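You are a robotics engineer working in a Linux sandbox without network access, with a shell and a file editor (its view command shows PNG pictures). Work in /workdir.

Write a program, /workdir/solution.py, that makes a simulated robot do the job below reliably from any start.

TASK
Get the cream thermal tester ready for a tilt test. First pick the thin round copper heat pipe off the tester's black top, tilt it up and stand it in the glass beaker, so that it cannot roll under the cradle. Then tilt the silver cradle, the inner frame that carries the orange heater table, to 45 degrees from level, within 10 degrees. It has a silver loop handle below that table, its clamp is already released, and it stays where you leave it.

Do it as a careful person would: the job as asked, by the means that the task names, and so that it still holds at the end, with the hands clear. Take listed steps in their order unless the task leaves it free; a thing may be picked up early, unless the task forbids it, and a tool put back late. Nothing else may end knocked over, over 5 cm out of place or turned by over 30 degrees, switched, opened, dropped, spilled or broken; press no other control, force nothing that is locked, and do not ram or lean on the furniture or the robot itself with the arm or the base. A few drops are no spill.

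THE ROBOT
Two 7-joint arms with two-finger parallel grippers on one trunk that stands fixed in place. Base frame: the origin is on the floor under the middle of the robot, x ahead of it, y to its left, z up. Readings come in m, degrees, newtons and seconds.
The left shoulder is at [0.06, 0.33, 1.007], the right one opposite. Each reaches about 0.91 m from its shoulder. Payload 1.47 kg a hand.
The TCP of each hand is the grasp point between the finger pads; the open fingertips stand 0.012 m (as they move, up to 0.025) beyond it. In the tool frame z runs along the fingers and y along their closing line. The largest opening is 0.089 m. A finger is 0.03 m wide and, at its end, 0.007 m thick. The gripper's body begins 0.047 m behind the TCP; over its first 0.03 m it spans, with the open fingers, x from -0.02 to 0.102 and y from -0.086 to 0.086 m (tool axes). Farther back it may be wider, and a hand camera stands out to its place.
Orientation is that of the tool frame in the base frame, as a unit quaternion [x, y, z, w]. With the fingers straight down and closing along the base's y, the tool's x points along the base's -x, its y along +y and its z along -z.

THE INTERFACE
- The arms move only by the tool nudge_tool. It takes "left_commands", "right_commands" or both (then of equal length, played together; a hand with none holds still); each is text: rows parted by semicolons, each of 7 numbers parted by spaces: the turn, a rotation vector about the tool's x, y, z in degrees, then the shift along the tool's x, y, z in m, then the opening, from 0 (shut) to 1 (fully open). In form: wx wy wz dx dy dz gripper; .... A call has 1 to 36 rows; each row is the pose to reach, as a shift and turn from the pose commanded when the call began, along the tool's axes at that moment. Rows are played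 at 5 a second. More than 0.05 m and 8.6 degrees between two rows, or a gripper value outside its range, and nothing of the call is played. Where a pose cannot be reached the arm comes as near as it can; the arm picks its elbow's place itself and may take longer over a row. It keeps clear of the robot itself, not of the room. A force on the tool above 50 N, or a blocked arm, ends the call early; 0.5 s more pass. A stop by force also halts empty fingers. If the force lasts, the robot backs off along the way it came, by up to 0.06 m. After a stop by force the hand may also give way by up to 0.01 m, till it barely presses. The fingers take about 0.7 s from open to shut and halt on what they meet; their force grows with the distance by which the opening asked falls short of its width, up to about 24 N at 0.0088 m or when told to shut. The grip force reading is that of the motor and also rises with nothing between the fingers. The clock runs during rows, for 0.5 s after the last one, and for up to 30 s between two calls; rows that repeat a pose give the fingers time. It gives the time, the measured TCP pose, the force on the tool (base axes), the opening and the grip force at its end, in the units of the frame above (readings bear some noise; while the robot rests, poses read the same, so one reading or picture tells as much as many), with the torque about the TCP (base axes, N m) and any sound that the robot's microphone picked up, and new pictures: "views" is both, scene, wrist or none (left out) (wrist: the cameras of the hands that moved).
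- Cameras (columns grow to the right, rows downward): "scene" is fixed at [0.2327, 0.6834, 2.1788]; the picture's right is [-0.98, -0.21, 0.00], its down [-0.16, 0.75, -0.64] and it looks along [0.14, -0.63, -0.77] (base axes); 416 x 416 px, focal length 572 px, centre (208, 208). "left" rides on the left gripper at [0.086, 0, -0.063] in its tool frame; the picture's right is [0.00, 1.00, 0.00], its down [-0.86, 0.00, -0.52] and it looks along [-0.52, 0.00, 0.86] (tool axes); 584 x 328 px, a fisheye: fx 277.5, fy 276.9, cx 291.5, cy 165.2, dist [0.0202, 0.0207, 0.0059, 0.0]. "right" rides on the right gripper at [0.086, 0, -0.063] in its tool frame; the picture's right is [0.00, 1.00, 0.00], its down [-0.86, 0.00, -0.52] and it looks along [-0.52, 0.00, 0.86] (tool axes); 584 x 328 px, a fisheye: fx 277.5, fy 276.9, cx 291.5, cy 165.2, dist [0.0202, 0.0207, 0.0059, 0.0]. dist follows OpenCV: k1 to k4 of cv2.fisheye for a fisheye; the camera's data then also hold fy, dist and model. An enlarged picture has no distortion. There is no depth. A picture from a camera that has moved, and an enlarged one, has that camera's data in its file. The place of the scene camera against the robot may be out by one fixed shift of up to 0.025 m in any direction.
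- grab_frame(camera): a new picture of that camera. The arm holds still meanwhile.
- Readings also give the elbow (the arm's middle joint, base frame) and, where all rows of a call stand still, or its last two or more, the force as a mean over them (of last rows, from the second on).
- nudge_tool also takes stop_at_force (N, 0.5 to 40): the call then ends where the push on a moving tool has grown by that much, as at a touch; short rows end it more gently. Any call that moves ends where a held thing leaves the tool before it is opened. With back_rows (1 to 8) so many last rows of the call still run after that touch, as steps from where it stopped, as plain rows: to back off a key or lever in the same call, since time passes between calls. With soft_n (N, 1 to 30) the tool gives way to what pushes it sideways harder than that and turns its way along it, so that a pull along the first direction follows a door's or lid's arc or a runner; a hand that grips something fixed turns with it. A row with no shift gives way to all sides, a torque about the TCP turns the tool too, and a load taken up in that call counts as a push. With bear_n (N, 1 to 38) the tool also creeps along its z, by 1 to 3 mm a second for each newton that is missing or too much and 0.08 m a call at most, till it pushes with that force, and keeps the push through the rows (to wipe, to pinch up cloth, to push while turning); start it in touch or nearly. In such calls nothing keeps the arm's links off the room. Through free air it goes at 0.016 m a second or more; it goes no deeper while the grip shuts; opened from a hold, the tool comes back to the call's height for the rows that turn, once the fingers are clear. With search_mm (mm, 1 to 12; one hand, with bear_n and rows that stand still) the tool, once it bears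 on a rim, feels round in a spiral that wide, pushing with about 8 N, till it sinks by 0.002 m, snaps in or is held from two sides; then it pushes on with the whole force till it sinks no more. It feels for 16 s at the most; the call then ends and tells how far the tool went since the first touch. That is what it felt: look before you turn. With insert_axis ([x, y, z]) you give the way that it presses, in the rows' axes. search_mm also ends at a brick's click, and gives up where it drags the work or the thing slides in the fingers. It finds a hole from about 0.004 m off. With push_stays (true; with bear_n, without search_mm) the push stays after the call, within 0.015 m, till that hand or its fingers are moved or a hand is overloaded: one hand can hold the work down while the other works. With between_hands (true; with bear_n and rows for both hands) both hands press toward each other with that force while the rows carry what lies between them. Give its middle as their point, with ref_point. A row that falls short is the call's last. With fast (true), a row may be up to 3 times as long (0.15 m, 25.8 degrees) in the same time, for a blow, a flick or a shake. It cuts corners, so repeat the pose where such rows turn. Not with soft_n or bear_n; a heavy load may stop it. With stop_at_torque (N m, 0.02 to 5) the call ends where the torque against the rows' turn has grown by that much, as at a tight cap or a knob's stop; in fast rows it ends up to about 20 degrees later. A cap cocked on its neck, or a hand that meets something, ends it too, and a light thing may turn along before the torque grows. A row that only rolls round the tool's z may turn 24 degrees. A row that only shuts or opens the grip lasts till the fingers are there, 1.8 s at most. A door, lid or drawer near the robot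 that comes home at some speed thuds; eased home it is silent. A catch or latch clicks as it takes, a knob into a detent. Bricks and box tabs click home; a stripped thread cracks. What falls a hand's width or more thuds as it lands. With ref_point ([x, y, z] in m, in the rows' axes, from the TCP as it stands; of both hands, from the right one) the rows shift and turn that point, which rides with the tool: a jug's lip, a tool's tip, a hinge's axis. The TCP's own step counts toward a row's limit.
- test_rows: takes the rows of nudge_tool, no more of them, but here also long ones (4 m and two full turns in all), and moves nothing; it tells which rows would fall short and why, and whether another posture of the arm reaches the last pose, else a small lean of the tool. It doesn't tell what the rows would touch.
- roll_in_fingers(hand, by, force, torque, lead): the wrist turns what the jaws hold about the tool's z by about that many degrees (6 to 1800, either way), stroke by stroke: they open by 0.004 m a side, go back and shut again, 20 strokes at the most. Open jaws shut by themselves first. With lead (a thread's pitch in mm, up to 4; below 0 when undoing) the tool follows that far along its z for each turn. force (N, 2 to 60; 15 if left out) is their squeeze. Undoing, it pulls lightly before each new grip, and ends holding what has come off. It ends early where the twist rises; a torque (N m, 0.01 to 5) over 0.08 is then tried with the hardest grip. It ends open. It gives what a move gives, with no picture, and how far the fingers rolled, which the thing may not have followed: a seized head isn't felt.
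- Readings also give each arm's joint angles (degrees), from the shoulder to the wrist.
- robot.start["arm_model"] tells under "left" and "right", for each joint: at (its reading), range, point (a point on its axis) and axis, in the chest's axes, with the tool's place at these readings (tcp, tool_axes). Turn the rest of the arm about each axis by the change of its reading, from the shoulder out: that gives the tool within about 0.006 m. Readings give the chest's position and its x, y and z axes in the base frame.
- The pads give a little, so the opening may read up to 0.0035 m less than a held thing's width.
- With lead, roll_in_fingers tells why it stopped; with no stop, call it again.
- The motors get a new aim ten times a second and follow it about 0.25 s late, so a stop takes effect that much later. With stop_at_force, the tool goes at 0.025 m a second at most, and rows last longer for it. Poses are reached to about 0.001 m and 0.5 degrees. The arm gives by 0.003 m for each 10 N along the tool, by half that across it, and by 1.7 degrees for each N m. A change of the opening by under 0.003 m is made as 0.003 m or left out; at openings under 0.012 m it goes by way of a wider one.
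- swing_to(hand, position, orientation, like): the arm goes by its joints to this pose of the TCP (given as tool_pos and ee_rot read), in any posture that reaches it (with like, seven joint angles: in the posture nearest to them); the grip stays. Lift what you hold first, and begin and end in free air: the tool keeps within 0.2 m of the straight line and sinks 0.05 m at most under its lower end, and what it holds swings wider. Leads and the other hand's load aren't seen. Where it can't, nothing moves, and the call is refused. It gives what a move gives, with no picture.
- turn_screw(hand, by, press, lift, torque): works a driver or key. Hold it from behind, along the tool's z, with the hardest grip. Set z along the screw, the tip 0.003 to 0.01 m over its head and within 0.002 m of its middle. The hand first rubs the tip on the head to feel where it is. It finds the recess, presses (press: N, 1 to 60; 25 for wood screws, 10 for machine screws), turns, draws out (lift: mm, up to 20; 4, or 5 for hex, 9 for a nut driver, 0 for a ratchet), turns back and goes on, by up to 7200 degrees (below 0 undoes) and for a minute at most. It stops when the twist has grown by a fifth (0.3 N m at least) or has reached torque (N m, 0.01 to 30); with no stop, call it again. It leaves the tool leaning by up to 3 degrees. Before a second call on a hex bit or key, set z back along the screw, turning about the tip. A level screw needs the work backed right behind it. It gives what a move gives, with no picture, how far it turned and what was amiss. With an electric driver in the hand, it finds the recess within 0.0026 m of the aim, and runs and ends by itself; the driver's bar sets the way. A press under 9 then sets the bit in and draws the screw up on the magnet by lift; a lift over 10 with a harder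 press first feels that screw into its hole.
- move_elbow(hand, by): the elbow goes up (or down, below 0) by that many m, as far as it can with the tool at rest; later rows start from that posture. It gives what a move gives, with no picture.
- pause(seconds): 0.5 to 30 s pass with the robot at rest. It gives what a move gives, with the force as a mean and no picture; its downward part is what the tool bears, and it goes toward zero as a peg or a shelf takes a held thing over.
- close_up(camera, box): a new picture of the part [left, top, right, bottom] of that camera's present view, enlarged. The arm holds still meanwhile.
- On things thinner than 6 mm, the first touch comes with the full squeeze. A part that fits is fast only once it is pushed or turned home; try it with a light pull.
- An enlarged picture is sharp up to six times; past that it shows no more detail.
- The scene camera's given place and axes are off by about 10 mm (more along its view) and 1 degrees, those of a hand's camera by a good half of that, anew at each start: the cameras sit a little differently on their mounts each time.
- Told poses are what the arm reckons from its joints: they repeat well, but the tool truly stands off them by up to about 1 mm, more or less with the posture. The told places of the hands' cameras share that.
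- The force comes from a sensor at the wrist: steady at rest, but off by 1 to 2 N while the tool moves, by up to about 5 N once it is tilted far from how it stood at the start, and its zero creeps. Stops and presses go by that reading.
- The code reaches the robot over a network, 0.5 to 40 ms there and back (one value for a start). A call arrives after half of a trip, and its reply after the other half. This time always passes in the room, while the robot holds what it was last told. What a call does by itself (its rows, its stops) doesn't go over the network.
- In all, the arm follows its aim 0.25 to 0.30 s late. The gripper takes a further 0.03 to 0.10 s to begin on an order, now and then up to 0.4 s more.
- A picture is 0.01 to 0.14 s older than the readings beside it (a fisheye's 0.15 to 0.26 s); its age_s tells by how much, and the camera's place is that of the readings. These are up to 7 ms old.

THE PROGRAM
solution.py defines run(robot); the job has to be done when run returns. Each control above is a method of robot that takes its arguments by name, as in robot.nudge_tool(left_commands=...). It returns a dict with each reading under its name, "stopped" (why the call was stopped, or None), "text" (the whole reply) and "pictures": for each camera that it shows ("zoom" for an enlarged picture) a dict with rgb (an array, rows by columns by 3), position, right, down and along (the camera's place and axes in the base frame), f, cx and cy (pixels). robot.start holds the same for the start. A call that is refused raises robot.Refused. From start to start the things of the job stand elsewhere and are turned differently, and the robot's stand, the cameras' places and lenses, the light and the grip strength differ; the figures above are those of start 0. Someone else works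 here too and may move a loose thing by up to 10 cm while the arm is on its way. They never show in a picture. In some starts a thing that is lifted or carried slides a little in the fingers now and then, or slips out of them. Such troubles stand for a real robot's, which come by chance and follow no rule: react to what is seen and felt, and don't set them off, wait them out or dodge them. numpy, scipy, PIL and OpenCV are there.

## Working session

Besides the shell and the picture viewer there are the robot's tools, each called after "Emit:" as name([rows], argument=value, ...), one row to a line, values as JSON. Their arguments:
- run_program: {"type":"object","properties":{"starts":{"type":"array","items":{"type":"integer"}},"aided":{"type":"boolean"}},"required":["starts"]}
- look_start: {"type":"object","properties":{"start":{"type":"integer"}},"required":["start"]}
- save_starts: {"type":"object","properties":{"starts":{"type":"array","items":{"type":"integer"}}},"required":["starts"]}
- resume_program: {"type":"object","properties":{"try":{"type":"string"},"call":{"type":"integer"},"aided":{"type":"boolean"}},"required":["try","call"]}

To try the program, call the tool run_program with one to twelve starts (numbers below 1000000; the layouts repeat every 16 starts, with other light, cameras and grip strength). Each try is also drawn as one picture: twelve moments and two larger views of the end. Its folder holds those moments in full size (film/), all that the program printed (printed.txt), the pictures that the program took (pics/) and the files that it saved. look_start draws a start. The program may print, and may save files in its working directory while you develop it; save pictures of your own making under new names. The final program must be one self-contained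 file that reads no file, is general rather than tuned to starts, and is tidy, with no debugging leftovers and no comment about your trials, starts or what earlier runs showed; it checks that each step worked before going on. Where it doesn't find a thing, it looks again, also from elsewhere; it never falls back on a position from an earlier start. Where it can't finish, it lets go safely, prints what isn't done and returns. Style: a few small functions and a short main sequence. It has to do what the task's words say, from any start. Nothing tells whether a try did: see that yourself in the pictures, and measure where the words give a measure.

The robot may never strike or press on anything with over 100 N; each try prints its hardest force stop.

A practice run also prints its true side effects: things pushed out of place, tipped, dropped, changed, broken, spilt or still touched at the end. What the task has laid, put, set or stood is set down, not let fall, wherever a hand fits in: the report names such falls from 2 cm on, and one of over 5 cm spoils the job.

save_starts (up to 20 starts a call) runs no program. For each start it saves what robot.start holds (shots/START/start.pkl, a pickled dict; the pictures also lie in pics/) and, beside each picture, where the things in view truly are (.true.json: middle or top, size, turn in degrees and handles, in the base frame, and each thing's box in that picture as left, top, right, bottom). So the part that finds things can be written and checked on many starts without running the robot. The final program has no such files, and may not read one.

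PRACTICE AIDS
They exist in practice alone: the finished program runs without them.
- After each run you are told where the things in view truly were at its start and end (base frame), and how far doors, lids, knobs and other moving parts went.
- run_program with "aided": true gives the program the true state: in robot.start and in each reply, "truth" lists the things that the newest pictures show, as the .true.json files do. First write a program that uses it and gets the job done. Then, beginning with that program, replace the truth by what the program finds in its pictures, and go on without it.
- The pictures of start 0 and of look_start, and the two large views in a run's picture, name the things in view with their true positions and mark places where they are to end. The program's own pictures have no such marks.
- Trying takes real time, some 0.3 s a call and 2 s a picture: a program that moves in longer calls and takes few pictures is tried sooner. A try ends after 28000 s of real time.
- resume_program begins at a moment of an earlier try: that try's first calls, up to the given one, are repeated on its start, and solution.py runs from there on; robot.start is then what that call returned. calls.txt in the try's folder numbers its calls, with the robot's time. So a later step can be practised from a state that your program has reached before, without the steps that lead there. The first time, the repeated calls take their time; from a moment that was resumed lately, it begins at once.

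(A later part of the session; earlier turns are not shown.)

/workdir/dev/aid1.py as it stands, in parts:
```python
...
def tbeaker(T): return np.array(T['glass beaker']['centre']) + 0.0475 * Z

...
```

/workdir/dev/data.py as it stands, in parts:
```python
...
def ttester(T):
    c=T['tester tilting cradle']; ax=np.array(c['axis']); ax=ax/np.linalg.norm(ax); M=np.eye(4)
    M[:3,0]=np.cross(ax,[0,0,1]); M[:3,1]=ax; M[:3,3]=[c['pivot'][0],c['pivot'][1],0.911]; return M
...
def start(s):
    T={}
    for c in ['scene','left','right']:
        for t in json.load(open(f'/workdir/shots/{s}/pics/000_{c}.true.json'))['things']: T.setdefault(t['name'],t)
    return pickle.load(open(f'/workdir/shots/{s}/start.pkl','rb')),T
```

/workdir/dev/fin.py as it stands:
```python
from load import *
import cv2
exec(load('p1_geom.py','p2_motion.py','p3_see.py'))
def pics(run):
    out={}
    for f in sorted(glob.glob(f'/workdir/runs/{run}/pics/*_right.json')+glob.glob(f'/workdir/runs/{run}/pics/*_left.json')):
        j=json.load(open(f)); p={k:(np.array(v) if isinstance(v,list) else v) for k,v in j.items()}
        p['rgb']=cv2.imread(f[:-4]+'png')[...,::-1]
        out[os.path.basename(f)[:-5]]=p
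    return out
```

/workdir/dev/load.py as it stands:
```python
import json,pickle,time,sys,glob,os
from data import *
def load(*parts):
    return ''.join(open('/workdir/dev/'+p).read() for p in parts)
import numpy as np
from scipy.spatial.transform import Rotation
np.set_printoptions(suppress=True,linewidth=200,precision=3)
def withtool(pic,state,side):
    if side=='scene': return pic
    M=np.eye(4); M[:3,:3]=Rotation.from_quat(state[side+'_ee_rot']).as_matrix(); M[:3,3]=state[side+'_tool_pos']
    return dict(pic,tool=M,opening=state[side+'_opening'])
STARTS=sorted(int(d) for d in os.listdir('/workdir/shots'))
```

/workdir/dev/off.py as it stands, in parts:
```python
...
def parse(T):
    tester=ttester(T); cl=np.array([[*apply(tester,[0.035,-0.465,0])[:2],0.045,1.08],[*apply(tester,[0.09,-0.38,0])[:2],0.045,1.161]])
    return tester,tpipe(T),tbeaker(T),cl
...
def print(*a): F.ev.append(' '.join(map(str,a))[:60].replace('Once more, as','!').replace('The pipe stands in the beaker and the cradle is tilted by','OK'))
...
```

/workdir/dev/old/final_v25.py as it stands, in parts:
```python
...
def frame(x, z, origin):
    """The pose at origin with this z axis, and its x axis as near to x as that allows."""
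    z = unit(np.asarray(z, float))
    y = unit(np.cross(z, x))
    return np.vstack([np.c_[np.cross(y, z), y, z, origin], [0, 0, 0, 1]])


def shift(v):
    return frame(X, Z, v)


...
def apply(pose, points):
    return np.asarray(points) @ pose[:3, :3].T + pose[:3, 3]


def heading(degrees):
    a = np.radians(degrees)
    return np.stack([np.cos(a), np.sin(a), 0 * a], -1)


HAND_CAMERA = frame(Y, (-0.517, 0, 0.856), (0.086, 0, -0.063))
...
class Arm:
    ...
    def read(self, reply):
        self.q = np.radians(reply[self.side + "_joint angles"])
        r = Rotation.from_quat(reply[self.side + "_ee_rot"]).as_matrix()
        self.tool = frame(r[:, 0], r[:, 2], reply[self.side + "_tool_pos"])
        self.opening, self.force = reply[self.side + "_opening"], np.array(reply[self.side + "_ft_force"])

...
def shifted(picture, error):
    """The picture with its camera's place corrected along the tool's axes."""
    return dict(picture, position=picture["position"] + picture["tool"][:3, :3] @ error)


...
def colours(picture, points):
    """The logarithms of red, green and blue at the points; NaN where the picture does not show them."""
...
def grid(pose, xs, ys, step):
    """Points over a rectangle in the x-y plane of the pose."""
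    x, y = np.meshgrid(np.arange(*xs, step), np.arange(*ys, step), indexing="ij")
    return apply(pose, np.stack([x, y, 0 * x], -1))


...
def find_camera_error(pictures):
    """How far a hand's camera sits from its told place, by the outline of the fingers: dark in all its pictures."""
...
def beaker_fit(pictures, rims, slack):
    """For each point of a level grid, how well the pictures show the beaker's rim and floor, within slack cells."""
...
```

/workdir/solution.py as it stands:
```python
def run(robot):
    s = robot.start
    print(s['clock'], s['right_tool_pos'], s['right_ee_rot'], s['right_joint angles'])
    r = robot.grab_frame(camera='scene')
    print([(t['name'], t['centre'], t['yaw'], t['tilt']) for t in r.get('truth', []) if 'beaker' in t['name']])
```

```bash
cd /workdir; cp dev/old/final_v25.py solution.py; cd dev; export OMP_NUM_THREADS=1; cat > h1.py <<'E'
# collect 'above' pictures with the true beaker
from fin import *
import io,contextlib
out=[]
special={('027_start129','022'):(0.543,-0.37),('033_start178','022'):(0.322,-0.537),('033_start178','046'):(0.299,-0.552),('033_start178','067'):(0.299,-0.552),('033_start178','088'):(0.299,-0.552),('027_start129','058'):(0.517,-0.336)}
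for run in sorted(glob.glob('/workdir/runs/0[123]*_start*')):
    run=os.path.basename(run)
    if run<'018' or run[:3] in('029','030','031','034'): continue
    P=pics(run); N=[n for n in P if n[:3]!='000' and n.endswith('right')]
    if len(N)<6: continue
    s=int(run.split('start')[1]); _,T=start(s%16); 
    if 'glass beaker' not in T: continue
    B=tbeaker(T); TT=ttester(T)
    for n in N: p=P[n]; p['tool']=frame(p['right'],p['along'],p['position'])@np.linalg.inv(HAND_CAMERA); p['opening']=0.0355
    with contextlib.redirect_stdout(io.StringIO()): e=find_camera_error([P[n] for n in N[:3]])
    last=None
    for n in N[3:]:
        p=shifted(P[n],e); t=p['tool']; tips=apply(t,0.025*Z); back=(tips[2]-0.911)/-t[2,2]
        if 0.105<back<0.145:
            b=B.copy()
            if run in('027_start129','033_start178'):
                if (run,n[:3]) not in special: continue
                b[:2]=special[run,n[:3]]
            elif last is not None and np.abs(last-t).max()<0.03: continue
            last=t; out.append((run,n[:3],p,b,B,TT,tips+back*t[:3,2]))
pickle.dump(out,open('above.pkl','wb')); print(len(out))
E
python3 h1.py; cat > h2.py <<'E'
from fin import *
D=pickle.load(open('above.pkl','rb')); rows=[]
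for run,n,p,b,B,TT,g in D:
    d=np.linalg.norm((b-g)[:2])
    if d>0.24: continue
    rims=grid(shift(b),(-.12,.12),(-.12,.12),0.0015); f=beaker_fit([p],rims,3); r=np.linalg.norm(rims-b,axis=-1)
    ring=np.r_[b+0.0335*heading(np.arange(0,360,10.)),b-0.091*Z+0.031*heading(np.arange(0,360,10.))]; vis=np.isfinite(colours(p,ring)[0]).reshape(2,-1).mean(1)
    rows.append((d,*vis,f[r<0.012].max(),f[r>0.035].max(),p['position'][2]-0.911,run[2:]+'_'+n))
for r in sorted(rows): print('%.2f v%.1f %.1f f%.2f e%.2f h%.2f %s'%r[:7] if r[0]<0.16 else '%.2f v%.1f f%.2f e%.2f'%(r[0],r[1],r[3],r[4]),end=' | ')
E
python3 h2.py
```

```text
242
0.08 v0.6 1.0 f0.28 e0.17 h0.14 7_start129_022 | 0.10 v0.1 0.6 f0.12 e0.16 h0.22 6_start98_021 | 0.10 v0.1 0.6 f0.07 e0.17 h0.21 5_start75_061 | 0.10 v0.7 1.0 f0.32 e0.18 h0.14 7_start129_058 | 0.10 v0.1 0.5 f0.09 e0.17 h0.22 0_start82_033 | 0.11 v0.3 1.0 f0.23 e0.17 h0.15 2_start162_028 | 0.11 v0.1 0.5 f0.09 e0.18 h0.22 5_start82_031 | 0.11 v0.3 1.0 f0.21 e0.19 h0.15 7_start162_027 | 0.11 v1.0 1.0 f0.47 e0.22 h0.19 6_start91_059 | 0.11 v1.0 1.0 f0.48 e0.22 h0.20 6_start91_056 | 0.11 v0.2 0.8 f0.11 e0.36 h0.23 3_start178_022 | 0.11 v0.7 1.0 f0.28 e0.25 h0.19 6_start91_073 | 0.11 v0.2 0.3 f0.12 e0.20 h0.22 0_start82_047 | 0.11 v0.8 0.6 f0.38 e0.29 h0.19 6_start91_042 | 0.11 v1.0 1.0 f0.53 e0.23 h0.17 2_start129_022 | 0.12 v0.3 0.7 f0.17 e0.13 h0.22 8_start75_025 | 0.12 v1.0 1.0 f0.52 e0.17 h0.15 5_start81_022 | 0.12 v1.0 1.0 f0.48 e0.24 h0.14 3_start177_022 | 0.12 v0.2 0.2 f0.07 e0.17 h0.21 9_start65_076 | 0.12 v0.3 0.6 f0.21 e0.15 h0.22 3_start187_028 | 0.13 v0.9 1.0 f0.43 e0.26 h0.21 6_start91_079 | 0.13 v1.0 1.0 f0.56 e0.23 h0.16 6_start97_022 | 0.13 v0.3 0.7 f0.15 e0.13 h0.22 6_start91_028 | 0.13 v0.7 0.4 f0.20 e0.32 h0.17 3_start178_046 | 0.13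 v0.3 0.6 f0.18 e0.14 h0.23 8_start59_025 | 0.13 v1.0 1.0 f0.57 e0.22 h0.17 0_start81_021 | 0.13 v1.0 1.0 f0.59 e0.22 h0.17 1_start81_021 | 0.13 v0.9 0.5 f0.28 e0.31 h0.17 3_start178_067 | 0.13 v1.0 1.0 f0.59 e0.23 h0.17 9_start65_022 | 0.13 v0.0 0.2 f0.03 e0.19 h0.21 1_start81_039 | 0.14 v0.0 0.5 f0.07 e0.18 h0.17 1_start81_036 | 0.14 v0.0 0.1 f0.01 e0.21 h0.21 3_start178_088 | 0.14 v0.1 0.3 f0.07 e0.18 h0.22 5_start82_045 | 0.14 v0.0 0.5 f0.10 e0.14 h0.17 6_start98_039 | 0.15 v0.6 1.0 f0.40 e0.18 h0.20 6_start97_039 | 0.15 v1.0 1.0 f0.49 e0.24 h0.20 7_start124_040 | 0.15 v0.0 0.2 f0.05 e0.18 h0.21 0_start81_039 | 0.15 v1.0 1.0 f0.56 e0.20 h0.17 0_start81_073 | 0.15 v0.0 0.6 f0.11 e0.18 h0.17 9_start66_028 | 0.15 v1.0 1.0 f0.49 e0.20 h0.15 0_start81_088 | 0.15 v1.0 1.0 f0.43 e0.22 h0.15 0_start81_059 | 0.15 v1.0 1.0 f0.60 e0.21 h0.17 0_start81_117 | 0.15 v0.5 1.0 f0.34 e0.24 h0.17 2_start129_037 | 0.15 v0.0 0.0 f0.00 e0.19 h0.21 7_start125_098 | 0.15 v0.6 1.0 f0.29 e0.19 h0.16 6_start97_036 | 0.15 v0.4 1.0 f0.21 e0.18 h0.15 5_start81_036 | 0.15 v0.6 1.0 f0.31 e0.17 h0.20 2_start129_039 | 0.15 v0.3 0.3 f0.12 e0.28 h0.21 5_start75_047 | 0.15 v0.0 0.6 f0.08 e0.20 h0.17 0_start81_036 | 0.15 v0.4 0.7 f0.20 e0.21 h0.21 9_start65_039 | 0.16 v1.0 1.0 f0.46 e0.21 h0.15 0_start81_131 | 0.16 v1.0 1.0 f0.45 e0.22 h0.15 0_start81_053 | 0.16 v0.5 1.0 f0.27 e0.17 h0.14 3_start177_036 | 0.16 v0.1 0.9 f0.12 e0.25 h0.17 9_start65_037 | 0.16 v0.1 f0.04 e0.24 | 0.16 v0.0 f0.12 e0.19 | 0.16 v0.3 f0.18 e0.24 | 0.16 v0.0 f0.00 e0.20 | 0.16 v0.0 f0.00 e0.22 | 0.17 v0.0 f0.01 e0.12 | 0.17 v0.0 f0.00 e0.21 | 0.17 v0.0 f0.02 e0.10 | 0.17 v0.0 f0.00 e0.24 | 0.18 v0.2 f0.17 e0.19 | 0.18 v0.0 f0.00 e0.12 | 0.18 v0.5 f0.31 e0.22 | 0.18 v0.0 f0.07 e0.22 | 0.18 v0.0 f0.02 e0.10 | 0.18 v0.0 f0.00 e0.22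 | 0.18 v0.4 f0.26 e0.20 | 0.19 v0.3 f0.19 e0.22 | 0.19 v0.0 f0.02 e0.08 | 0.20 v0.4 f0.21 e0.22 | 0.20 v0.4 f0.16 e0.14 | 0.20 v0.0 f0.00 e0.16 | 0.21 v0.7 f0.44 e0.22 | 0.21 v0.7 f0.35 e0.21 | 0.21 v0.0 f0.00 e0.18 | 0.21 v0.1 f0.03 e0.16 | 0.21 v0.0 f0.00 e0.07 | 0.21 v0.5 f0.34 e0.22 | 0.21 v0.7 f0.43 e0.30 | 0.21 v0.0 f0.09 e0.20 | 0.21 v0.2 f0.18 e0.18 | 0.21 v0.2 f0.31 e0.20 | 0.21 v0.5 f0.37 e0.24 | 0.21 v0.0 f0.03 e0.14 | 0.21 v0.7 f0.42 e0.29 | 0.22 v1.0 f0.43 e0.18 | 0.22 v0.6 f0.37 e0.30 | 0.22 v0.0 f0.00 e0.16 | 0.22 v0.6 f0.28 e0.19 | 0.22 v0.0 f0.00 e0.09 | 0.22 v1.0 f0.50 e0.19 | 0.22 v0.6 f0.31 e0.20 | 0.22 v0.0 f0.00 e0.14 | 0.22 v0.0 f0.08 e0.17 | 0.22 v0.5 f0.25 e0.14 | 0.22 v0.2 f0.30 e0.17 | 0.22 v1.0 f0.48 e0.18 | 0.22 v1.0 f0.44 e0.16 | 0.23 v0.0 f0.00 e0.11 | 0.23 v0.0 f0.15 e0.16 | 0.23 v1.0 f0.43 e0.17 | 0.23 v0.0 f0.00 e0.13 | 0.23 v0.0 f0.07 e0.23 | 0.23 v0.0 f0.15 e0.18 | 0.23 v0.5 f0.39 e0.26 | 0.23 v0.0 f0.03 e0.20 | 0.23 v0.0 f0.14 e0.16 | 0.23 v1.0 f0.46 e0.23 | 0.23 v0.7 f0.39 e0.22 | 0.23 v0.0 f0.10 e0.14 | 0.23 v0.0 f0.10 e0.19 | 0.24 v0.0 f0.07 e0.16 | 0.24 v0.6 f0.40 e0.24 | 
```

```bash
cd /workdir; cmp solution.py dev/old/final_v25.py && echo same
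```

```text
same
```

Emit:
run_program(starts=[188,189,190,191,194,196,200,203,207,209,210,218])

```text
start 188: the program ran to its end; ended at 119 s after 71 calls; force stops 0; side effects: none; picture: runs/035_start188/film.png
truly, at the start (base frame, m): round heat pipe middle [0.471, -0.285, 0.916], turned -148.0 degrees; glass beaker middle [0.558, -0.48, 0.957], turned 16.0 degrees; tester tilting cradle middle [0.617, 0.221, 1.227], turned to -0.0 degrees (shut 0.0, open 90.0); tester cold plate ram middle [0.618, 0.211, 1.346], slid to 0.0 (shut 0.0, open 0.093); thermal tester start button middle [0.46, 0.35, 0.913], slid to -0.0 (shut 0.0, open 0.004); thermal tester stop button middle [0.46, 0.23, 0.913], slid to -0.0 (shut 0.0, open 0.004); thermal tester emergency stop middle [0.46, -0.195, 0.934], slid to 0.0 (shut 0.0, open 0.008); lid middle [0.665, -0.255, 1.016], turned -145.0 degrees; alcohol spray bottle trigger middle [0.727, -0.217, 1.115], turned to -0.0 degrees (shut 0.0, open 20.0); grease tub middle [0.665, -0.255, 0.966], turned -145.0 degrees
truly, at the end (base frame, m): round heat pipe middle [0.564, -0.495, 0.984], turned -75.0 degrees; glass beaker middle [0.559, -0.481, 0.957], turned 16.0 degrees; tester tilting cradle middle [0.581, 0.221, 1.247], turned to 45.4 degrees (shut 0.0, open 90.0); tester cold plate ram middle [0.666, 0.211, 1.329], slid to 0.0004 (shut 0.0, open 0.093); tester tilt clamp middle [0.633, 0.402, 1.335], turned to 90.0 degrees (shut 0.0, open 90.0); thermal tester stop button middle [0.46, 0.23, 0.913], slid to -0.0 (shut 0.0, open 0.004); thermal tester start button middle [0.46, 0.35, 0.913], slid to -0.0 (shut 0.0, open 0.004)
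truly, parts that move: tester tilting cradle turns from 0 (shut) to 90 (open) degrees: -0 at the start, -0 to 45.4 on the way, 45.4 at the end; tester cold plate ram slides from 0 (shut) to 93 (open) mm: 0 at the start, 0 to 0.4 on the way, 0.4 at the end; thermal tester start button slides from 0 (shut) to 4 (open) mm: -0 at the start, -0 to -0 on the way, -0 at the end; thermal tester stop button slides from 0 (shut) to 4 (open) mm: -0 at the start, -0 to -0 on the way, -0 at the end; thermal tester emergency stop slides from 0 (shut) to 8 (open) mm: 0 at the start, 0 to 0 on the way, 0 at the end; alcohol spray bottle trigger turns from 0 (shut) to 20 (open) degrees: -0 at the start, -0 to -0 on the way, -0 at the end; tester tilt clamp turns from 0 (shut) to 90 (open) degrees: 90 at the start, 90 to 90 on the way, 90 at the end
Once more, as the pipe lies elsewhere now
The pipe stands in the beaker and the cradle is tilted by 45 degrees.

start 189: the program ran to its end; ended at 115 s after 69 calls; force stops 0; side effects: none; picture: runs/035_start189/film.png
truly, at the start (base frame, m): round heat pipe middle [0.441, -0.037, 0.916], turned -24.0 degrees; glass beaker middle [0.409, -0.262, 0.959], turned 171.0 degrees; tester tilting cradle middle [0.567, 0.221, 1.227], turned to -0.0 degrees (shut 0.0, open 90.0); tester cold plate ram middle [0.568, 0.211, 1.346], slid to 0.0 (shut 0.0, open 0.093); thermal tester emergency stop middle [0.41, -0.195, 0.934], slid to 0.0 (shut 0.0, open 0.008); lid middle [0.615, -0.255, 1.016], turned -145.0 degrees; alcohol spray bottle trigger middle [0.677, -0.217, 1.115], turned to -0.0 degrees (shut 0.0, open 20.0); grease tub middle [0.615, -0.255, 0.966], turned -145.0 degrees; alcohol spray bottle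 middle [0.665, -0.185, 1.035], turned 110.0 degrees; insulating block middle [0.495, -0.6, 0.925], turned -82.0 degrees
truly, at the end (base frame, m): round heat pipe middle [0.418, -0.272, 0.986], turned 134.0 degrees; glass beaker middle [0.409, -0.263, 0.959], turned 171.0 degrees; tester tilting cradle middle [0.532, 0.221, 1.245], turned to 43.3 degrees (shut 0.0, open 90.0); tester cold plate ram middle [0.614, 0.211, 1.331], slid to 0.0004 (shut 0.0, open 0.093); tester tilt clamp middle [0.583, 0.402, 1.335], turned to 90.0 degrees (shut 0.0, open 90.0); thermal tester stop button middle [0.41, 0.23, 0.913], slid to -0.0 (shut 0.0, open 0.004)
truly, parts that move: tester tilting cradle turns from 0 (shut) to 90 (open) degrees: -0 at the start, -0 to 43.3 on the way, 43.3 at the end; tester cold plate ram slides from 0 (shut) to 93 (open) mm: 0 at the start, 0 to 0.4 on the way, 0.4 at the end; thermal tester emergency stop slides from 0 (shut) to 8 (open) mm: 0 at the start, 0 to 0 on the way, 0 at the end; alcohol spray bottle trigger turns from 0 (shut) to 20 (open) degrees: -0 at the start, -0 to -0 on the way, -0 at the end; thermal tester stop button slides from 0 (shut) to 4 (open) mm: -0 at the start, -0 to -0 on the way, -0 at the end; thermal tester start button slides from 0 (shut) to 4 (open) mm: -0 at the start, -0 to -0 on the way, -0 at the end; tester tilt clamp turns from 0 (shut) to 90 (open) degrees: 90 at the start, 90 to 90 on the way, 90 at the end
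Once more, as the pipe lies elsewhere now
The pipe stands in the beaker and the cradle is tilted by 45 degrees.

start 190: the program ran to its end; ended at 111 s after 63 calls; force stops 0; side effects: none; picture: runs/035_start190/film.png
truly, at the start (base frame, m): round heat pipe middle [0.473, -0.078, 0.916], turned -157.0 degrees; glass beaker middle [0.459, -0.399, 0.959], turned 118.0 degrees; tester tilting cradle middle [0.617, 0.171, 1.227], turned to -0.0 degrees (shut 0.0, open 90.0); tester cold plate ram middle [0.618, 0.161, 1.346], slid to 0.0 (shut 0.0, open 0.093); thermal tester start button middle [0.46, 0.3, 0.913], slid to -0.0 (shut 0.0, open 0.004); thermal tester emergency stop middle [0.46, -0.245, 0.934], slid to 0.0 (shut 0.0, open 0.008); thermal tester stop button middle [0.46, 0.18, 0.913], slid to -0.0 (shut 0.0, open 0.004); lid middle [0.665, -0.305, 1.016], turned -145.0 degrees; alcohol spray bottle trigger middle [0.727, -0.267, 1.115], turned to -0.0 degrees (shut 0.0, open 20.0); grease tub middle [0.665, -0.305, 0.966], turned -145.0 degrees
truly, at the end (base frame, m): round heat pipe middle [0.463, -0.383, 0.986], turned 75.0 degrees; glass beaker middle [0.459, -0.398, 0.959], turned 118.0 degrees; tester tilting cradle middle [0.581, 0.171, 1.246], turned to 44.7 degrees (shut 0.0, open 90.0); tester cold plate ram middle [0.665, 0.161, 1.33], slid to 0.0004 (shut 0.0, open 0.093); tester tilt clamp middle [0.633, 0.352, 1.335], turned to 90.0 degrees (shut 0.0, open 90.0); thermal tester stop button middle [0.46, 0.18, 0.913], slid to -0.0 (shut 0.0, open 0.004); thermal tester start button middle [0.46, 0.3, 0.913], slid to -0.0 (shut 0.0, open 0.004)
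truly, parts that move: tester tilting cradle turns from 0 (shut) to 90 (open) degrees: -0 at the start, -0 to 44.7 on the way, 44.7 at the end; tester cold plate ram slides from 0 (shut) to 93 (open) mm: 0 at the start, 0 to 0.4 on the way, 0.4 at the end; thermal tester start button slides from 0 (shut) to 4 (open) mm: -0 at the start, -0 to -0 on the way, -0 at the end; thermal tester emergency stop slides from 0 (shut) to 8 (open) mm: 0 at the start, 0 to 0 on the way, 0 at the end; thermal tester stop button slides from 0 (shut) to 4 (open) mm: -0 at the start, -0 to -0 on the way, -0 at the end; alcohol spray bottle trigger turns from 0 (shut) to 20 (open) degrees: -0 at the start, -0 to -0 on the way, -0 at the end; tester tilt clamp turns from 0 (shut) to 90 (open) degrees: 90 at the start, 90 to 90 on the way, 90 at the end
The pipe stands in the beaker and the cradle is tilted by 45 degrees.

start 191: the program ran to its end; ended at 261 s after 154 calls; force stops 0; side effects: none; picture: runs/035_start191/film.png
truly, at the start (base frame, m): round heat pipe middle [0.524, -0.004, 0.916], turned -61.0 degrees; glass beaker middle [0.6, -0.549, 0.957], turned 101.0 degrees; tester tilting cradle middle [0.667, 0.121, 1.227], turned to -0.0 degrees (shut 0.0, open 90.0); thermal tester emergency stop middle [0.51, -0.295, 0.934], slid to 0.0 (shut 0.0, open 0.008); thermal tester start button middle [0.51, 0.25, 0.913], slid to -0.0 (shut 0.0, open 0.004); thermal tester stop button middle [0.51, 0.13, 0.913], slid to -0.0 (shut 0.0, open 0.004); tester cold plate ram middle [0.668, 0.111, 1.346], slid to 0.0 (shut 0.0, open 0.093); lid middle [0.715, -0.355, 1.016], turned -145.0 degrees
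truly, at the end (base frame, m): round heat pipe middle [0.602, -0.564, 0.983], turned -75.0 degrees; glass beaker middle [0.6, -0.549, 0.957], turned 101.0 degrees; tester tilting cradle middle [0.631, 0.121, 1.247], turned to 45.7 degrees (shut 0.0, open 90.0); tester cold plate ram middle [0.716, 0.111, 1.329], slid to 0.0004 (shut 0.0, open 0.093); tester tilt clamp middle [0.683, 0.302, 1.335], turned to 90.0 degrees (shut 0.0, open 90.0); thermal tester stop button middle [0.51, 0.13, 0.913], slid to -0.0 (shut 0.0, open 0.004)
truly, parts that move: tester tilting cradle turns from 0 (shut) to 90 (open) degrees: -0 at the start, -0 to 45.7 on the way, 45.7 at the end; thermal tester emergency stop slides from 0 (shut) to 8 (open) mm: 0 at the start, 0 to 0 on the way, 0 at the end; thermal tester start button slides from 0 (shut) to 4 (open) mm: -0 at the start, -0 to -0 on the way, -0 at the end; thermal tester stop button slides from 0 (shut) to 4 (open) mm: -0 at the start, -0 to -0 on the way, -0 at the end; tester cold plate ram slides from 0 (shut) to 93 (open) mm: 0 at the start, 0 to 0.4 on the way, 0.4 at the end; alcohol spray bottle trigger turns from 0 (shut) to 20 (open) degrees: -0 at the start, -0 to -0 on the way, -0 at the end; tester tilt clamp turns from 0 (shut) to 90 (open) degrees: 90 at the start, 90 to 90 on the way, 90 at the end
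Once more, as the pipe lies elsewhere now
Once more, as the pipe left the fingers
Once more, as the pipe left the fingers
The pipe stands in the beaker and the cradle is tilted by 45 degrees.

start 194: the program ran to its end; ended at 236 s after 127 calls; force stops 0; side effects: none; picture: runs/035_start194/film.png
truly, at the start (base frame, m): round heat pipe middle [0.46, -0.63, 0.914], turned 142.0 degrees; glass beaker middle [0.381, -0.502, 0.957], turned 178.0 degrees; tester tilting cradle middle [0.592, -0.351, 1.227], turned to -0.0 degrees (shut 0.0, open 90.0); tester cold plate ram middle [0.586, -0.358, 1.346], slid to 0.0 (shut 0.0, open 0.093)
truly, at the end (base frame, m): round heat pipe middle [0.404, -0.511, 0.984], turned -155.0 degrees; glass beaker middle [0.388, -0.512, 0.957], turned -167.0 degrees; tester tilting cradle middle [0.566, -0.325, 1.248], turned to 46.7 degrees (shut 0.0, open 90.0); tester cold plate ram middle [0.621, -0.393, 1.328], slid to 0.0004 (shut 0.0, open 0.093); tester tilt clamp middle [0.732, -0.233, 1.335], turned to 90.0 degrees (shut 0.0, open 90.0); thermal tester stop button middle [0.488, -0.233, 0.913], slid to -0.0 (shut 0.0, open 0.004)
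truly, parts that move: tester tilting cradle turns from 0 (shut) to 90 (open) degrees: -0 at the start, -0 to 46.7 on the way, 46.7 at the end; tester cold plate ram slides from 0 (shut) to 93 (open) mm: 0 at the start, 0 to 0.4 on the way, 0.4 at the end; alcohol spray bottle trigger turns from 0 (shut) to 20 (open) degrees: -0 at the start, -0 to -0 on the way, -0 at the end; thermal tester emergency stop slides from 0 (shut) to 8 (open) mm: 0 at the start, 0 to 0 on the way, 0 at the end; thermal tester stop button slides from 0 (shut) to 4 (open) mm: -0 at the start, -0 to -0 on the way, -0 at the end; tester keyboard drawer slides from 0 (shut) to 270 (open) mm: 0 at the start, 0 to 0 on the way, 0 at the end; thermal tester start button slides from 0 (shut) to 4 (open) mm: -0 at the start, -0 to -0 on the way, -0 at the end; tester tilt clamp turns from 0 (shut) to 90 (open) degrees: 90 at the start, 90 to 90 on the way, 90 at the end
Once more, as the fingers missed the pipe
The pipe stands in the beaker and the cradle is tilted by 46 degrees.

start 196: the program ran to its end; ended at 136 s after 75 calls; force stops 0; side effects: none; picture: runs/035_start196/film.png
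truly, at the start (base frame, m): round heat pipe middle [0.473, 0.031, 0.916], turned -48.0 degrees; glass beaker middle [0.557, -0.436, 0.957], turned -118.0 degrees; tester tilting cradle middle [0.617, 0.171, 1.227], turned to -0.0 degrees (shut 0.0, open 90.0); thermal tester emergency stop middle [0.46, -0.245, 0.934], slid to 0.0 (shut 0.0, open 0.008); thermal tester start button middle [0.46, 0.3, 0.913], slid to -0.0 (shut 0.0, open 0.004); tester cold plate ram middle [0.618, 0.161, 1.346], slid to 0.0 (shut 0.0, open 0.093); thermal tester stop button middle [0.46, 0.18, 0.913], slid to -0.0 (shut 0.0, open 0.004); lid middle [0.665, -0.305, 1.016], turned -145.0 degrees; alcohol spray bottle trigger middle [0.727, -0.267, 1.115], turned to -0.0 degrees (shut 0.0, open 20.0); grease tub middle [0.665, -0.305, 0.966], turned -145.0 degrees
truly, at the end (base frame, m): round heat pipe middle [0.563, -0.422, 0.983], turned -125.0 degrees; glass beaker middle [0.557, -0.436, 0.957], turned -118.0 degrees; tester tilting cradle middle [0.582, 0.171, 1.246], turned to 44.6 degrees (shut 0.0, open 90.0); tester cold plate ram middle [0.665, 0.161, 1.33], slid to 0.0004 (shut 0.0, open 0.093); tester tilt clamp middle [0.633, 0.352, 1.335], turned to 90.0 degrees (shut 0.0, open 90.0); thermal tester stop button middle [0.46, 0.18, 0.913], slid to -0.0 (shut 0.0, open 0.004); thermal tester start button middle [0.46, 0.3, 0.913], slid to -0.0 (shut 0.0, open 0.004)
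truly, parts that move: tester tilting cradle turns from 0 (shut) to 90 (open) degrees: -0 at the start, -0 to 44.6 on the way, 44.6 at the end; thermal tester emergency stop slides from 0 (shut) to 8 (open) mm: 0 at the start, 0 to 0 on the way, 0 at the end; thermal tester start button slides from 0 (shut) to 4 (open) mm: -0 at the start, -0 to -0 on the way, -0 at the end; tester cold plate ram slides from 0 (shut) to 93 (open) mm: 0 at the start, 0 to 0.4 on the way, 0.4 at the end; thermal tester stop button slides from 0 (shut) to 4 (open) mm: -0 at the start, -0 to -0 on the way, -0 at the end; alcohol spray bottle trigger turns from 0 (shut) to 20 (open) degrees: -0 at the start, -0 to -0 on the way, -0 at the end; tester tilt clamp turns from 0 (shut) to 90 (open) degrees: 90 at the start, 90 to 90 on the way, 90 at the end
The pipe stands in the beaker and the cradle is tilted by 45 degrees.

start 200: the program ran to its end; ended at 105 s after 60 calls; force stops 0; side effects: none; picture: runs/035_start200/film.png
truly, at the start (base frame, m): round heat pipe middle [0.373, -0.564, 0.914], turned -36.0 degrees; glass beaker middle [0.093, -0.643, 0.959], turned -3.0 degrees; tester tilting cradle middle [0.522, -0.351, 1.227], turned to -0.0 degrees (shut 0.0, open 90.0); tester cold plate ram middle [0.516, -0.358, 1.346], slid to 0.0 (shut 0.0, open 0.093)
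truly, at the end (base frame, m): round heat pipe middle [0.108, -0.635, 0.986], turned -134.0 degrees; glass beaker middle [0.093, -0.643, 0.959], turned -4.0 degrees; tester tilting cradle middle [0.496, -0.325, 1.248], turned to 46.6 degrees (shut 0.0, open 90.0); tester cold plate ram middle [0.55, -0.393, 1.328], slid to 0.0003 (shut 0.0, open 0.093); tester tilt clamp middle [0.661, -0.233, 1.335], turned to 90.0 degrees (shut 0.0, open 90.0); thermal tester stop button middle [0.417, -0.233, 0.913], slid to -0.0 (shut 0.0, open 0.004); thermal tester start button middle [0.502, -0.148, 0.913], slid to -0.0 (shut 0.0, open 0.004)
truly, parts that move: tester tilting cradle turns from 0 (shut) to 90 (open) degrees: -0 at the start, -0 to 46.6 on the way, 46.6 at the end; tester cold plate ram slides from 0 (shut) to 93 (open) mm: 0 at the start, 0 to 0.3 on the way, 0.3 at the end; thermal tester emergency stop slides from 0 (shut) to 8 (open) mm: 0 at the start, 0 to 0 on the way, 0 at the end; alcohol spray bottle trigger turns from 0 (shut) to 20 (open) degrees: -0 at the start, -0 to -0 on the way, -0 at the end; tester keyboard drawer slides from 0 (shut) to 270 (open) mm: 0 at the start, 0 to 0 on the way, 0 at the end; thermal tester stop button slides from 0 (shut) to 4 (open) mm: -0 at the start, -0 to -0 on the way, -0 at the end; thermal tester start button slides from 0 (shut) to 4 (open) mm: -0 at the start, -0 to -0 on the way, -0 at the end; tester tilt clamp turns from 0 (shut) to 90 (open) degrees: 90 at the start, 90 to 90 on the way, 90 at the end
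The pipe stands in the beaker and the cradle is tilted by 46 degrees.

start 203: the program ran to its end; ended at 147 s after 85 calls; force stops 0; side effects: none; picture: runs/035_start203/film.png
truly, at the start (base frame, m): round heat pipe middle [0.519, 0.027, 0.916], turned 87.0 degrees; glass beaker middle [0.493, -0.139, 0.959], turned 100.0 degrees; tester tilting cradle middle [0.667, 0.171, 1.227], turned to -0.0 degrees (shut 0.0, open 90.0); thermal tester emergency stop middle [0.51, -0.245, 0.934], slid to 0.0 (shut 0.0, open 0.008); tester cold plate ram middle [0.668, 0.161, 1.346], slid to 0.0 (shut 0.0, open 0.093); lid middle [0.715, -0.305, 1.016], turned -145.0 degrees
truly, at the end (base frame, m): round heat pipe middle [0.503, -0.149, 0.986], turned 120.0 degrees; glass beaker middle [0.494, -0.139, 0.959], turned 100.0 degrees; tester tilting cradle middle [0.631, 0.171, 1.247], turned to 45.1 degrees (shut 0.0, open 90.0); tester cold plate ram middle [0.715, 0.161, 1.329], slid to 0.0004 (shut 0.0, open 0.093); tester tilt clamp middle [0.683, 0.352, 1.335], turned to 90.0 degrees (shut 0.0, open 90.0); thermal tester stop button middle [0.51, 0.18, 0.913], slid to -0.0 (shut 0.0, open 0.004)
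truly, parts that move: tester tilting cradle turns from 0 (shut) to 90 (open) degrees: -0 at the start, -0 to 45.1 on the way, 45.1 at the end; thermal tester emergency stop slides from 0 (shut) to 8 (open) mm: 0 at the start, 0 to 0 on the way, 0 at the end; tester cold plate ram slides from 0 (shut) to 93 (open) mm: 0 at the start, 0 to 0.4 on the way, 0.4 at the end; alcohol spray bottle trigger turns from 0 (shut) to 20 (open) degrees: -0 at the start, -0 to -0 on the way, -0 at the end; thermal tester stop button slides from 0 (shut) to 4 (open) mm: -0 at the start, -0 to -0 on the way, -0 at the end; thermal tester start button slides from 0 (shut) to 4 (open) mm: -0 at the start, -0 to -0 on the way, -0 at the end; tester tilt clamp turns from 0 (shut) to 90 (open) degrees: 90 at the start, 90 to 90 on the way, 90 at the end
Once more, as the pipe left the fingers
The pipe stands in the beaker and the cradle is tilted by 44 degrees.

start 207: the program ran to its end; ended at 140 s after 78 calls; force stops 0; side effects: none; picture: runs/035_start207/film.png
truly, at the start (base frame, m): round heat pipe middle [0.524, -0.004, 0.916], turned -61.0 degrees; glass beaker middle [0.6, -0.549, 0.957], turned 101.0 degrees; tester tilting cradle middle [0.667, 0.121, 1.227], turned to -0.0 degrees (shut 0.0, open 90.0); thermal tester emergency stop middle [0.51, -0.295, 0.934], slid to 0.0 (shut 0.0, open 0.008); thermal tester start button middle [0.51, 0.25, 0.913], slid to -0.0 (shut 0.0, open 0.004); thermal tester stop button middle [0.51, 0.13, 0.913], slid to -0.0 (shut 0.0, open 0.004); tester cold plate ram middle [0.668, 0.111, 1.346], slid to 0.0 (shut 0.0, open 0.093); lid middle [0.715, -0.355, 1.016], turned -145.0 degrees
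truly, at the end (base frame, m): round heat pipe middle [0.604, -0.564, 0.983], turned -78.0 degrees; glass beaker middle [0.601, -0.55, 0.957], turned 101.0 degrees; tester tilting cradle middle [0.632, 0.121, 1.246], turned to 43.8 degrees (shut 0.0, open 90.0); tester cold plate ram middle [0.714, 0.111, 1.33], slid to 0.0004 (shut 0.0, open 0.093); tester tilt clamp middle [0.683, 0.302, 1.335], turned to 90.0 degrees (shut 0.0, open 90.0); thermal tester stop button middle [0.51, 0.13, 0.913], slid to -0.0 (shut 0.0, open 0.004); thermal tester start button middle [0.51, 0.25, 0.913], slid to -0.0 (shut 0.0, open 0.004)
truly, parts that move: tester tilting cradle turns from 0 (shut) to 90 (open) degrees: -0 at the start, -0 to 43.8 on the way, 43.8 at the end; thermal tester emergency stop slides from 0 (shut) to 8 (open) mm: 0 at the start, 0 to 0 on the way, 0 at the end; thermal tester start button slides from 0 (shut) to 4 (open) mm: -0 at the start, -0 to -0 on the way, -0 at the end; thermal tester stop button slides from 0 (shut) to 4 (open) mm: -0 at the start, -0 to -0 on the way, -0 at the end; tester cold plate ram slides from 0 (shut) to 93 (open) mm: 0 at the start, 0 to 0.4 on the way, 0.4 at the end; alcohol spray bottle trigger turns from 0 (shut) to 20 (open) degrees: -0 at the start, -0 to -0 on the way, -0 at the end; tester tilt clamp turns from 0 (shut) to 90 (open) degrees: 90 at the start, 90 to 90 on the way, 90 at the end
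The pipe stands in the beaker and the cradle is tilted by 45 degrees.

start 209: the program ran to its end; ended at 198 s after 111 calls; force stops 0; side effects: none; picture: runs/035_start209/film.png
truly, at the start (base frame, m): round heat pipe middle [0.627, -0.288, 0.914], turned -98.0 degrees; glass beaker middle [0.494, -0.329, 0.959], turned -103.0 degrees; tester tilting cradle middle [0.667, 0.171, 1.227], turned to -0.0 degrees (shut 0.0, open 90.0); thermal tester emergency stop middle [0.51, -0.245, 0.934], slid to 0.0 (shut 0.0, open 0.008); thermal tester start button middle [0.51, 0.3, 0.913], slid to -0.0 (shut 0.0, open 0.004); thermal tester stop button middle [0.51, 0.18, 0.913], slid to -0.0 (shut 0.0, open 0.004); tester cold plate ram middle [0.668, 0.161, 1.346], slid to 0.0 (shut 0.0, open 0.093); lid middle [0.715, -0.305, 1.016], turned -145.0 degrees
truly, at the end (base frame, m): round heat pipe middle [0.5, -0.314, 0.986], turned 87.0 degrees; glass beaker middle [0.494, -0.328, 0.959], turned -103.0 degrees; tester tilting cradle middle [0.633, 0.171, 1.245], turned to 42.8 degrees (shut 0.0, open 90.0); tester cold plate ram middle [0.713, 0.161, 1.331], slid to 0.0004 (shut 0.0, open 0.093); tester tilt clamp middle [0.683, 0.352, 1.335], turned to 90.0 degrees (shut 0.0, open 90.0); thermal tester stop button middle [0.51, 0.18, 0.913], slid to -0.0 (shut 0.0, open 0.004)
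truly, parts that move: tester tilting cradle turns from 0 (shut) to 90 (open) degrees: -0 at the start, -0 to 42.8 on the way, 42.8 at the end; thermal tester emergency stop slides from 0 (shut) to 8 (open) mm: 0 at the start, 0 to 0 on the way, 0 at the end; thermal tester start button slides from 0 (shut) to 4 (open) mm: -0 at the start, -0 to -0 on the way, -0 at the end; thermal tester stop button slides from 0 (shut) to 4 (open) mm: -0 at the start, -0 to -0 on the way, -0 at the end; tester cold plate ram slides from 0 (shut) to 93 (open) mm: 0 at the start, 0 to 0.4 on the way, 0.4 at the end; alcohol spray bottle trigger turns from 0 (shut) to 20 (open) degrees: -0 at the start, -0 to -0 on the way, -0 at the end; tester computer flap turns from 0 (shut) to 100 (open) degrees: 0 at the start, 0 to 0 on the way, 0 at the end; tester tilt clamp turns from 0 (shut) to 90 (open) degrees: 90 at the start, 90 to 90 on the way, 90 at the end
Once more, as the pipe lies elsewhere now
Once more, as the pipe left the fingers
The pipe stands in the beaker and the cradle is tilted by 44 degrees.

start 210: the program ran to its end; ended at 308 s after 184 calls; force stops 0; side effects: none; picture: runs/035_start210/film.png
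truly, at the start (base frame, m): round heat pipe middle [0.46, -0.63, 0.914], turned 142.0 degrees; glass beaker middle [0.381, -0.502, 0.957], turned 178.0 degrees; tester tilting cradle middle [0.592, -0.351, 1.227], turned to -0.0 degrees (shut 0.0, open 90.0); tester cold plate ram middle [0.586, -0.358, 1.346], slid to 0.0 (shut 0.0, open 0.093)
truly, at the end (base frame, m): round heat pipe middle [0.397, -0.505, 0.984], turned -171.0 degrees; glass beaker middle [0.382, -0.502, 0.957], turned 178.0 degrees; tester tilting cradle middle [0.567, -0.325, 1.247], turned to 45.8 degrees (shut 0.0, open 90.0); tester cold plate ram middle [0.62, -0.392, 1.329], slid to 0.0004 (shut 0.0, open 0.093); tester tilt clamp middle [0.732, -0.233, 1.335], turned to 90.0 degrees (shut 0.0, open 90.0); thermal tester stop button middle [0.488, -0.233, 0.913], slid to -0.0 (shut 0.0, open 0.004)
truly, parts that move: tester tilting cradle turns from 0 (shut) to 90 (open) degrees: -0 at the start, -0 to 45.8 on the way, 45.8 at the end; tester cold plate ram slides from 0 (shut) to 93 (open) mm: 0 at the start, 0 to 0.4 on the way, 0.4 at the end; alcohol spray bottle trigger turns from 0 (shut) to 20 (open) degrees: -0 at the start, -0 to -0 on the way, -0 at the end; thermal tester emergency stop slides from 0 (shut) to 8 (open) mm: 0 at the start, 0 to 0 on the way, 0 at the end; thermal tester stop button slides from 0 (shut) to 4 (open) mm: -0 at the start, -0 to -0 on the way, -0 at the end; thermal tester start button slides from 0 (shut) to 4 (open) mm: -0 at the start, -0 to -0 on the way, -0 at the end; tester tilt clamp turns from 0 (shut) to 90 (open) degrees: 90 at the start, 90 to 90 on the way, 90 at the end
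Once more, as the pipe left the fingers
Once more, as the pipe left the fingers
The pipe stands in the beaker and the cradle is tilted by 45 degrees.

start 218: the program ran to its end; ended at 118 s after 69 calls; force stops 0; side effects: none; picture: runs/035_start218/film.png
truly, at the start (base frame, m): round heat pipe middle [0.551, -0.067, 0.915], turned 159.0 degrees; glass beaker middle [0.511, -0.401, 0.959], turned -30.0 degrees; tester tilting cradle middle [0.617, 0.171, 1.227], turned to -0.0 degrees (shut 0.0, open 90.0); tester cold plate ram middle [0.618, 0.161, 1.346], slid to 0.0 (shut 0.0, open 0.093); thermal tester start button middle [0.46, 0.3, 0.913], slid to -0.0 (shut 0.0, open 0.004); thermal tester emergency stop middle [0.46, -0.245, 0.934], slid to 0.0 (shut 0.0, open 0.008); thermal tester stop button middle [0.46, 0.18, 0.913], slid to -0.0 (shut 0.0, open 0.004); lid middle [0.665, -0.305, 1.016], turned -145.0 degrees; alcohol spray bottle trigger middle [0.727, -0.267, 1.115], turned to -0.0 degrees (shut 0.0, open 20.0); grease tub middle [0.665, -0.305, 0.966], turned -145.0 degrees
truly, at the end (base frame, m): round heat pipe middle [0.523, -0.39, 0.986], turned 63.0 degrees; glass beaker middle [0.511, -0.402, 0.959], turned -30.0 degrees; tester tilting cradle middle [0.581, 0.171, 1.246], turned to 44.6 degrees (shut 0.0, open 90.0); tester cold plate ram middle [0.665, 0.161, 1.33], slid to 0.0004 (shut 0.0, open 0.093); tester tilt clamp middle [0.633, 0.352, 1.335], turned to 90.0 degrees (shut 0.0, open 90.0); thermal tester stop button middle [0.46, 0.18, 0.913], slid to -0.0 (shut 0.0, open 0.004); thermal tester start button middle [0.46, 0.3, 0.913], slid to -0.0 (shut 0.0, open 0.004)
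truly, parts that move: tester tilting cradle turns from 0 (shut) to 90 (open) degrees: -0 at the start, -0 to 44.6 on the way, 44.6 at the end; tester cold plate ram slides from 0 (shut) to 93 (open) mm: 0 at the start, 0 to 0.4 on the way, 0.4 at the end; thermal tester start button slides from 0 (shut) to 4 (open) mm: -0 at the start, -0 to -0 on the way, -0 at the end; thermal tester emergency stop slides from 0 (shut) to 8 (open) mm: 0 at the start, 0 to 0 on the way, 0 at the end; thermal tester stop button slides from 0 (shut) to 4 (open) mm: -0 at the start, -0 to -0 on the way, -0 at the end; alcohol spray bottle trigger turns from 0 (shut) to 20 (open) degrees: -0 at the start, -0 to -0 on the way, -0 at the end; tester tilt clamp turns from 0 (shut) to 90 (open) degrees: 90 at the start, 90 to 90 on the way, 90 at the end
Once more, as the pipe lies elsewhere now
The pipe stands in the beaker and the cradle is tilted by 44 degrees.
```

```bash
cd /workdir && cmp solution.py dev/old/final_v25.py && echo same && wc -l solution.py && python3 -c "import ast;ast.parse(open('solution.py').read());print('parses')" && grep -nE "open\(|pickle|truth|\.json|imwrite|\.save\(" solution.py; ls runs | tail -30
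```

```text
same
948 solution.py
parses
031_start168
032_start125
032_start129
032_start162
032_start168
033_start176
033_start177
033_start178
033_start179
033_start180
033_start181
033_start182
033_start183
033_start184
033_start185
033_start186
033_start187
034_start178
035_start188
035_start189
035_start190
035_start191
035_start194
035_start196
035_start200
035_start203
035_start207
035_start209
035_start210
035_start218
```

```bash
cd /workdir && ls runs/035_start194 runs/035_start218 && grep -n "#" solution.py | head -60
```

```text
runs/035_start194:
calls.txt
film
film.png
pics
printed.txt
solution.py

runs/035_start218:
calls.txt
film
film.png
pics
printed.txt
solution.py
15:# The tester's frame: origin on its top under the cradle's middle, x to its back, y along the tilt axis.
23:FITTINGS = [((-0.085, -0.2, 0), (0.13, 0.2, 0.016)),               # base plate
24:            ((-0.075, -0.168, 0), (0.075, 0.22, 0.45)),            # uprights and clamp
25:            ((-0.18, -0.425, 0), (-0.144, -0.385, 0.03)),          # emergency stop
26:            ((-0.25, -1.5, -0.9), (0.6, -0.93, 0.4))]              # chiller
27:CRADLE_BOXES = [((-0.085, -0.14, 0.25), (0.085, 0.14, 0.68)),      # frame and ram
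28:                ((-0.12, -0.09, 0.36), (-0.085, 0.08, 0.41)),      # hoses
29:                ((-0.087, -0.075, 0.14), (0.085, 0.12, 0.25)),     # lower frame
30:                ((-0.02, 0, 0.03), (0.02, 0.05, 0.14))]            # lifting screw
35:# The robot: its stand, mast and head as boxes in the base frame, with the room that the arms keep from them by
36:# themselves, and a hand as balls (x, y, z, radius) in the tool frame.
44:JOINT_SPAN = np.array([180, 80, 180, 155, 180, 180, 180])         # the elbow stays up and never folds shut
46:# A finger's outline as the hand's camera sees it, from the pad's far edge round the tip; y counts from the pad.
49:# The pipe is carried by an upright hand, a stub's length from its end. A leaning hand (stubs, leans, turns)
50:# only draws it out of a tight place.
60:# ---------------------------------------------------------------- geometry
94:# ---------------------------------------------------------------- arms and obstacles
313:                # Lines that pass near a blocked posture are tried later.
386:# ---------------------------------------------------------------- seeing
575:# ---------------------------------------------------------------- looking around
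677:# ---------------------------------------------------------------- the pipe
711:    # At a flat angle the pipe's mirror image in the top draws it toward the camera: so far, trust the earlier look.
732:            cell.beaker = None                                     # it may have been moved
794:        mouth = beaker - 0.006 * heading(azimuth)                  # leaves room for a pipe that sags in the fingers
865:# ---------------------------------------------------------------- the cradle
```

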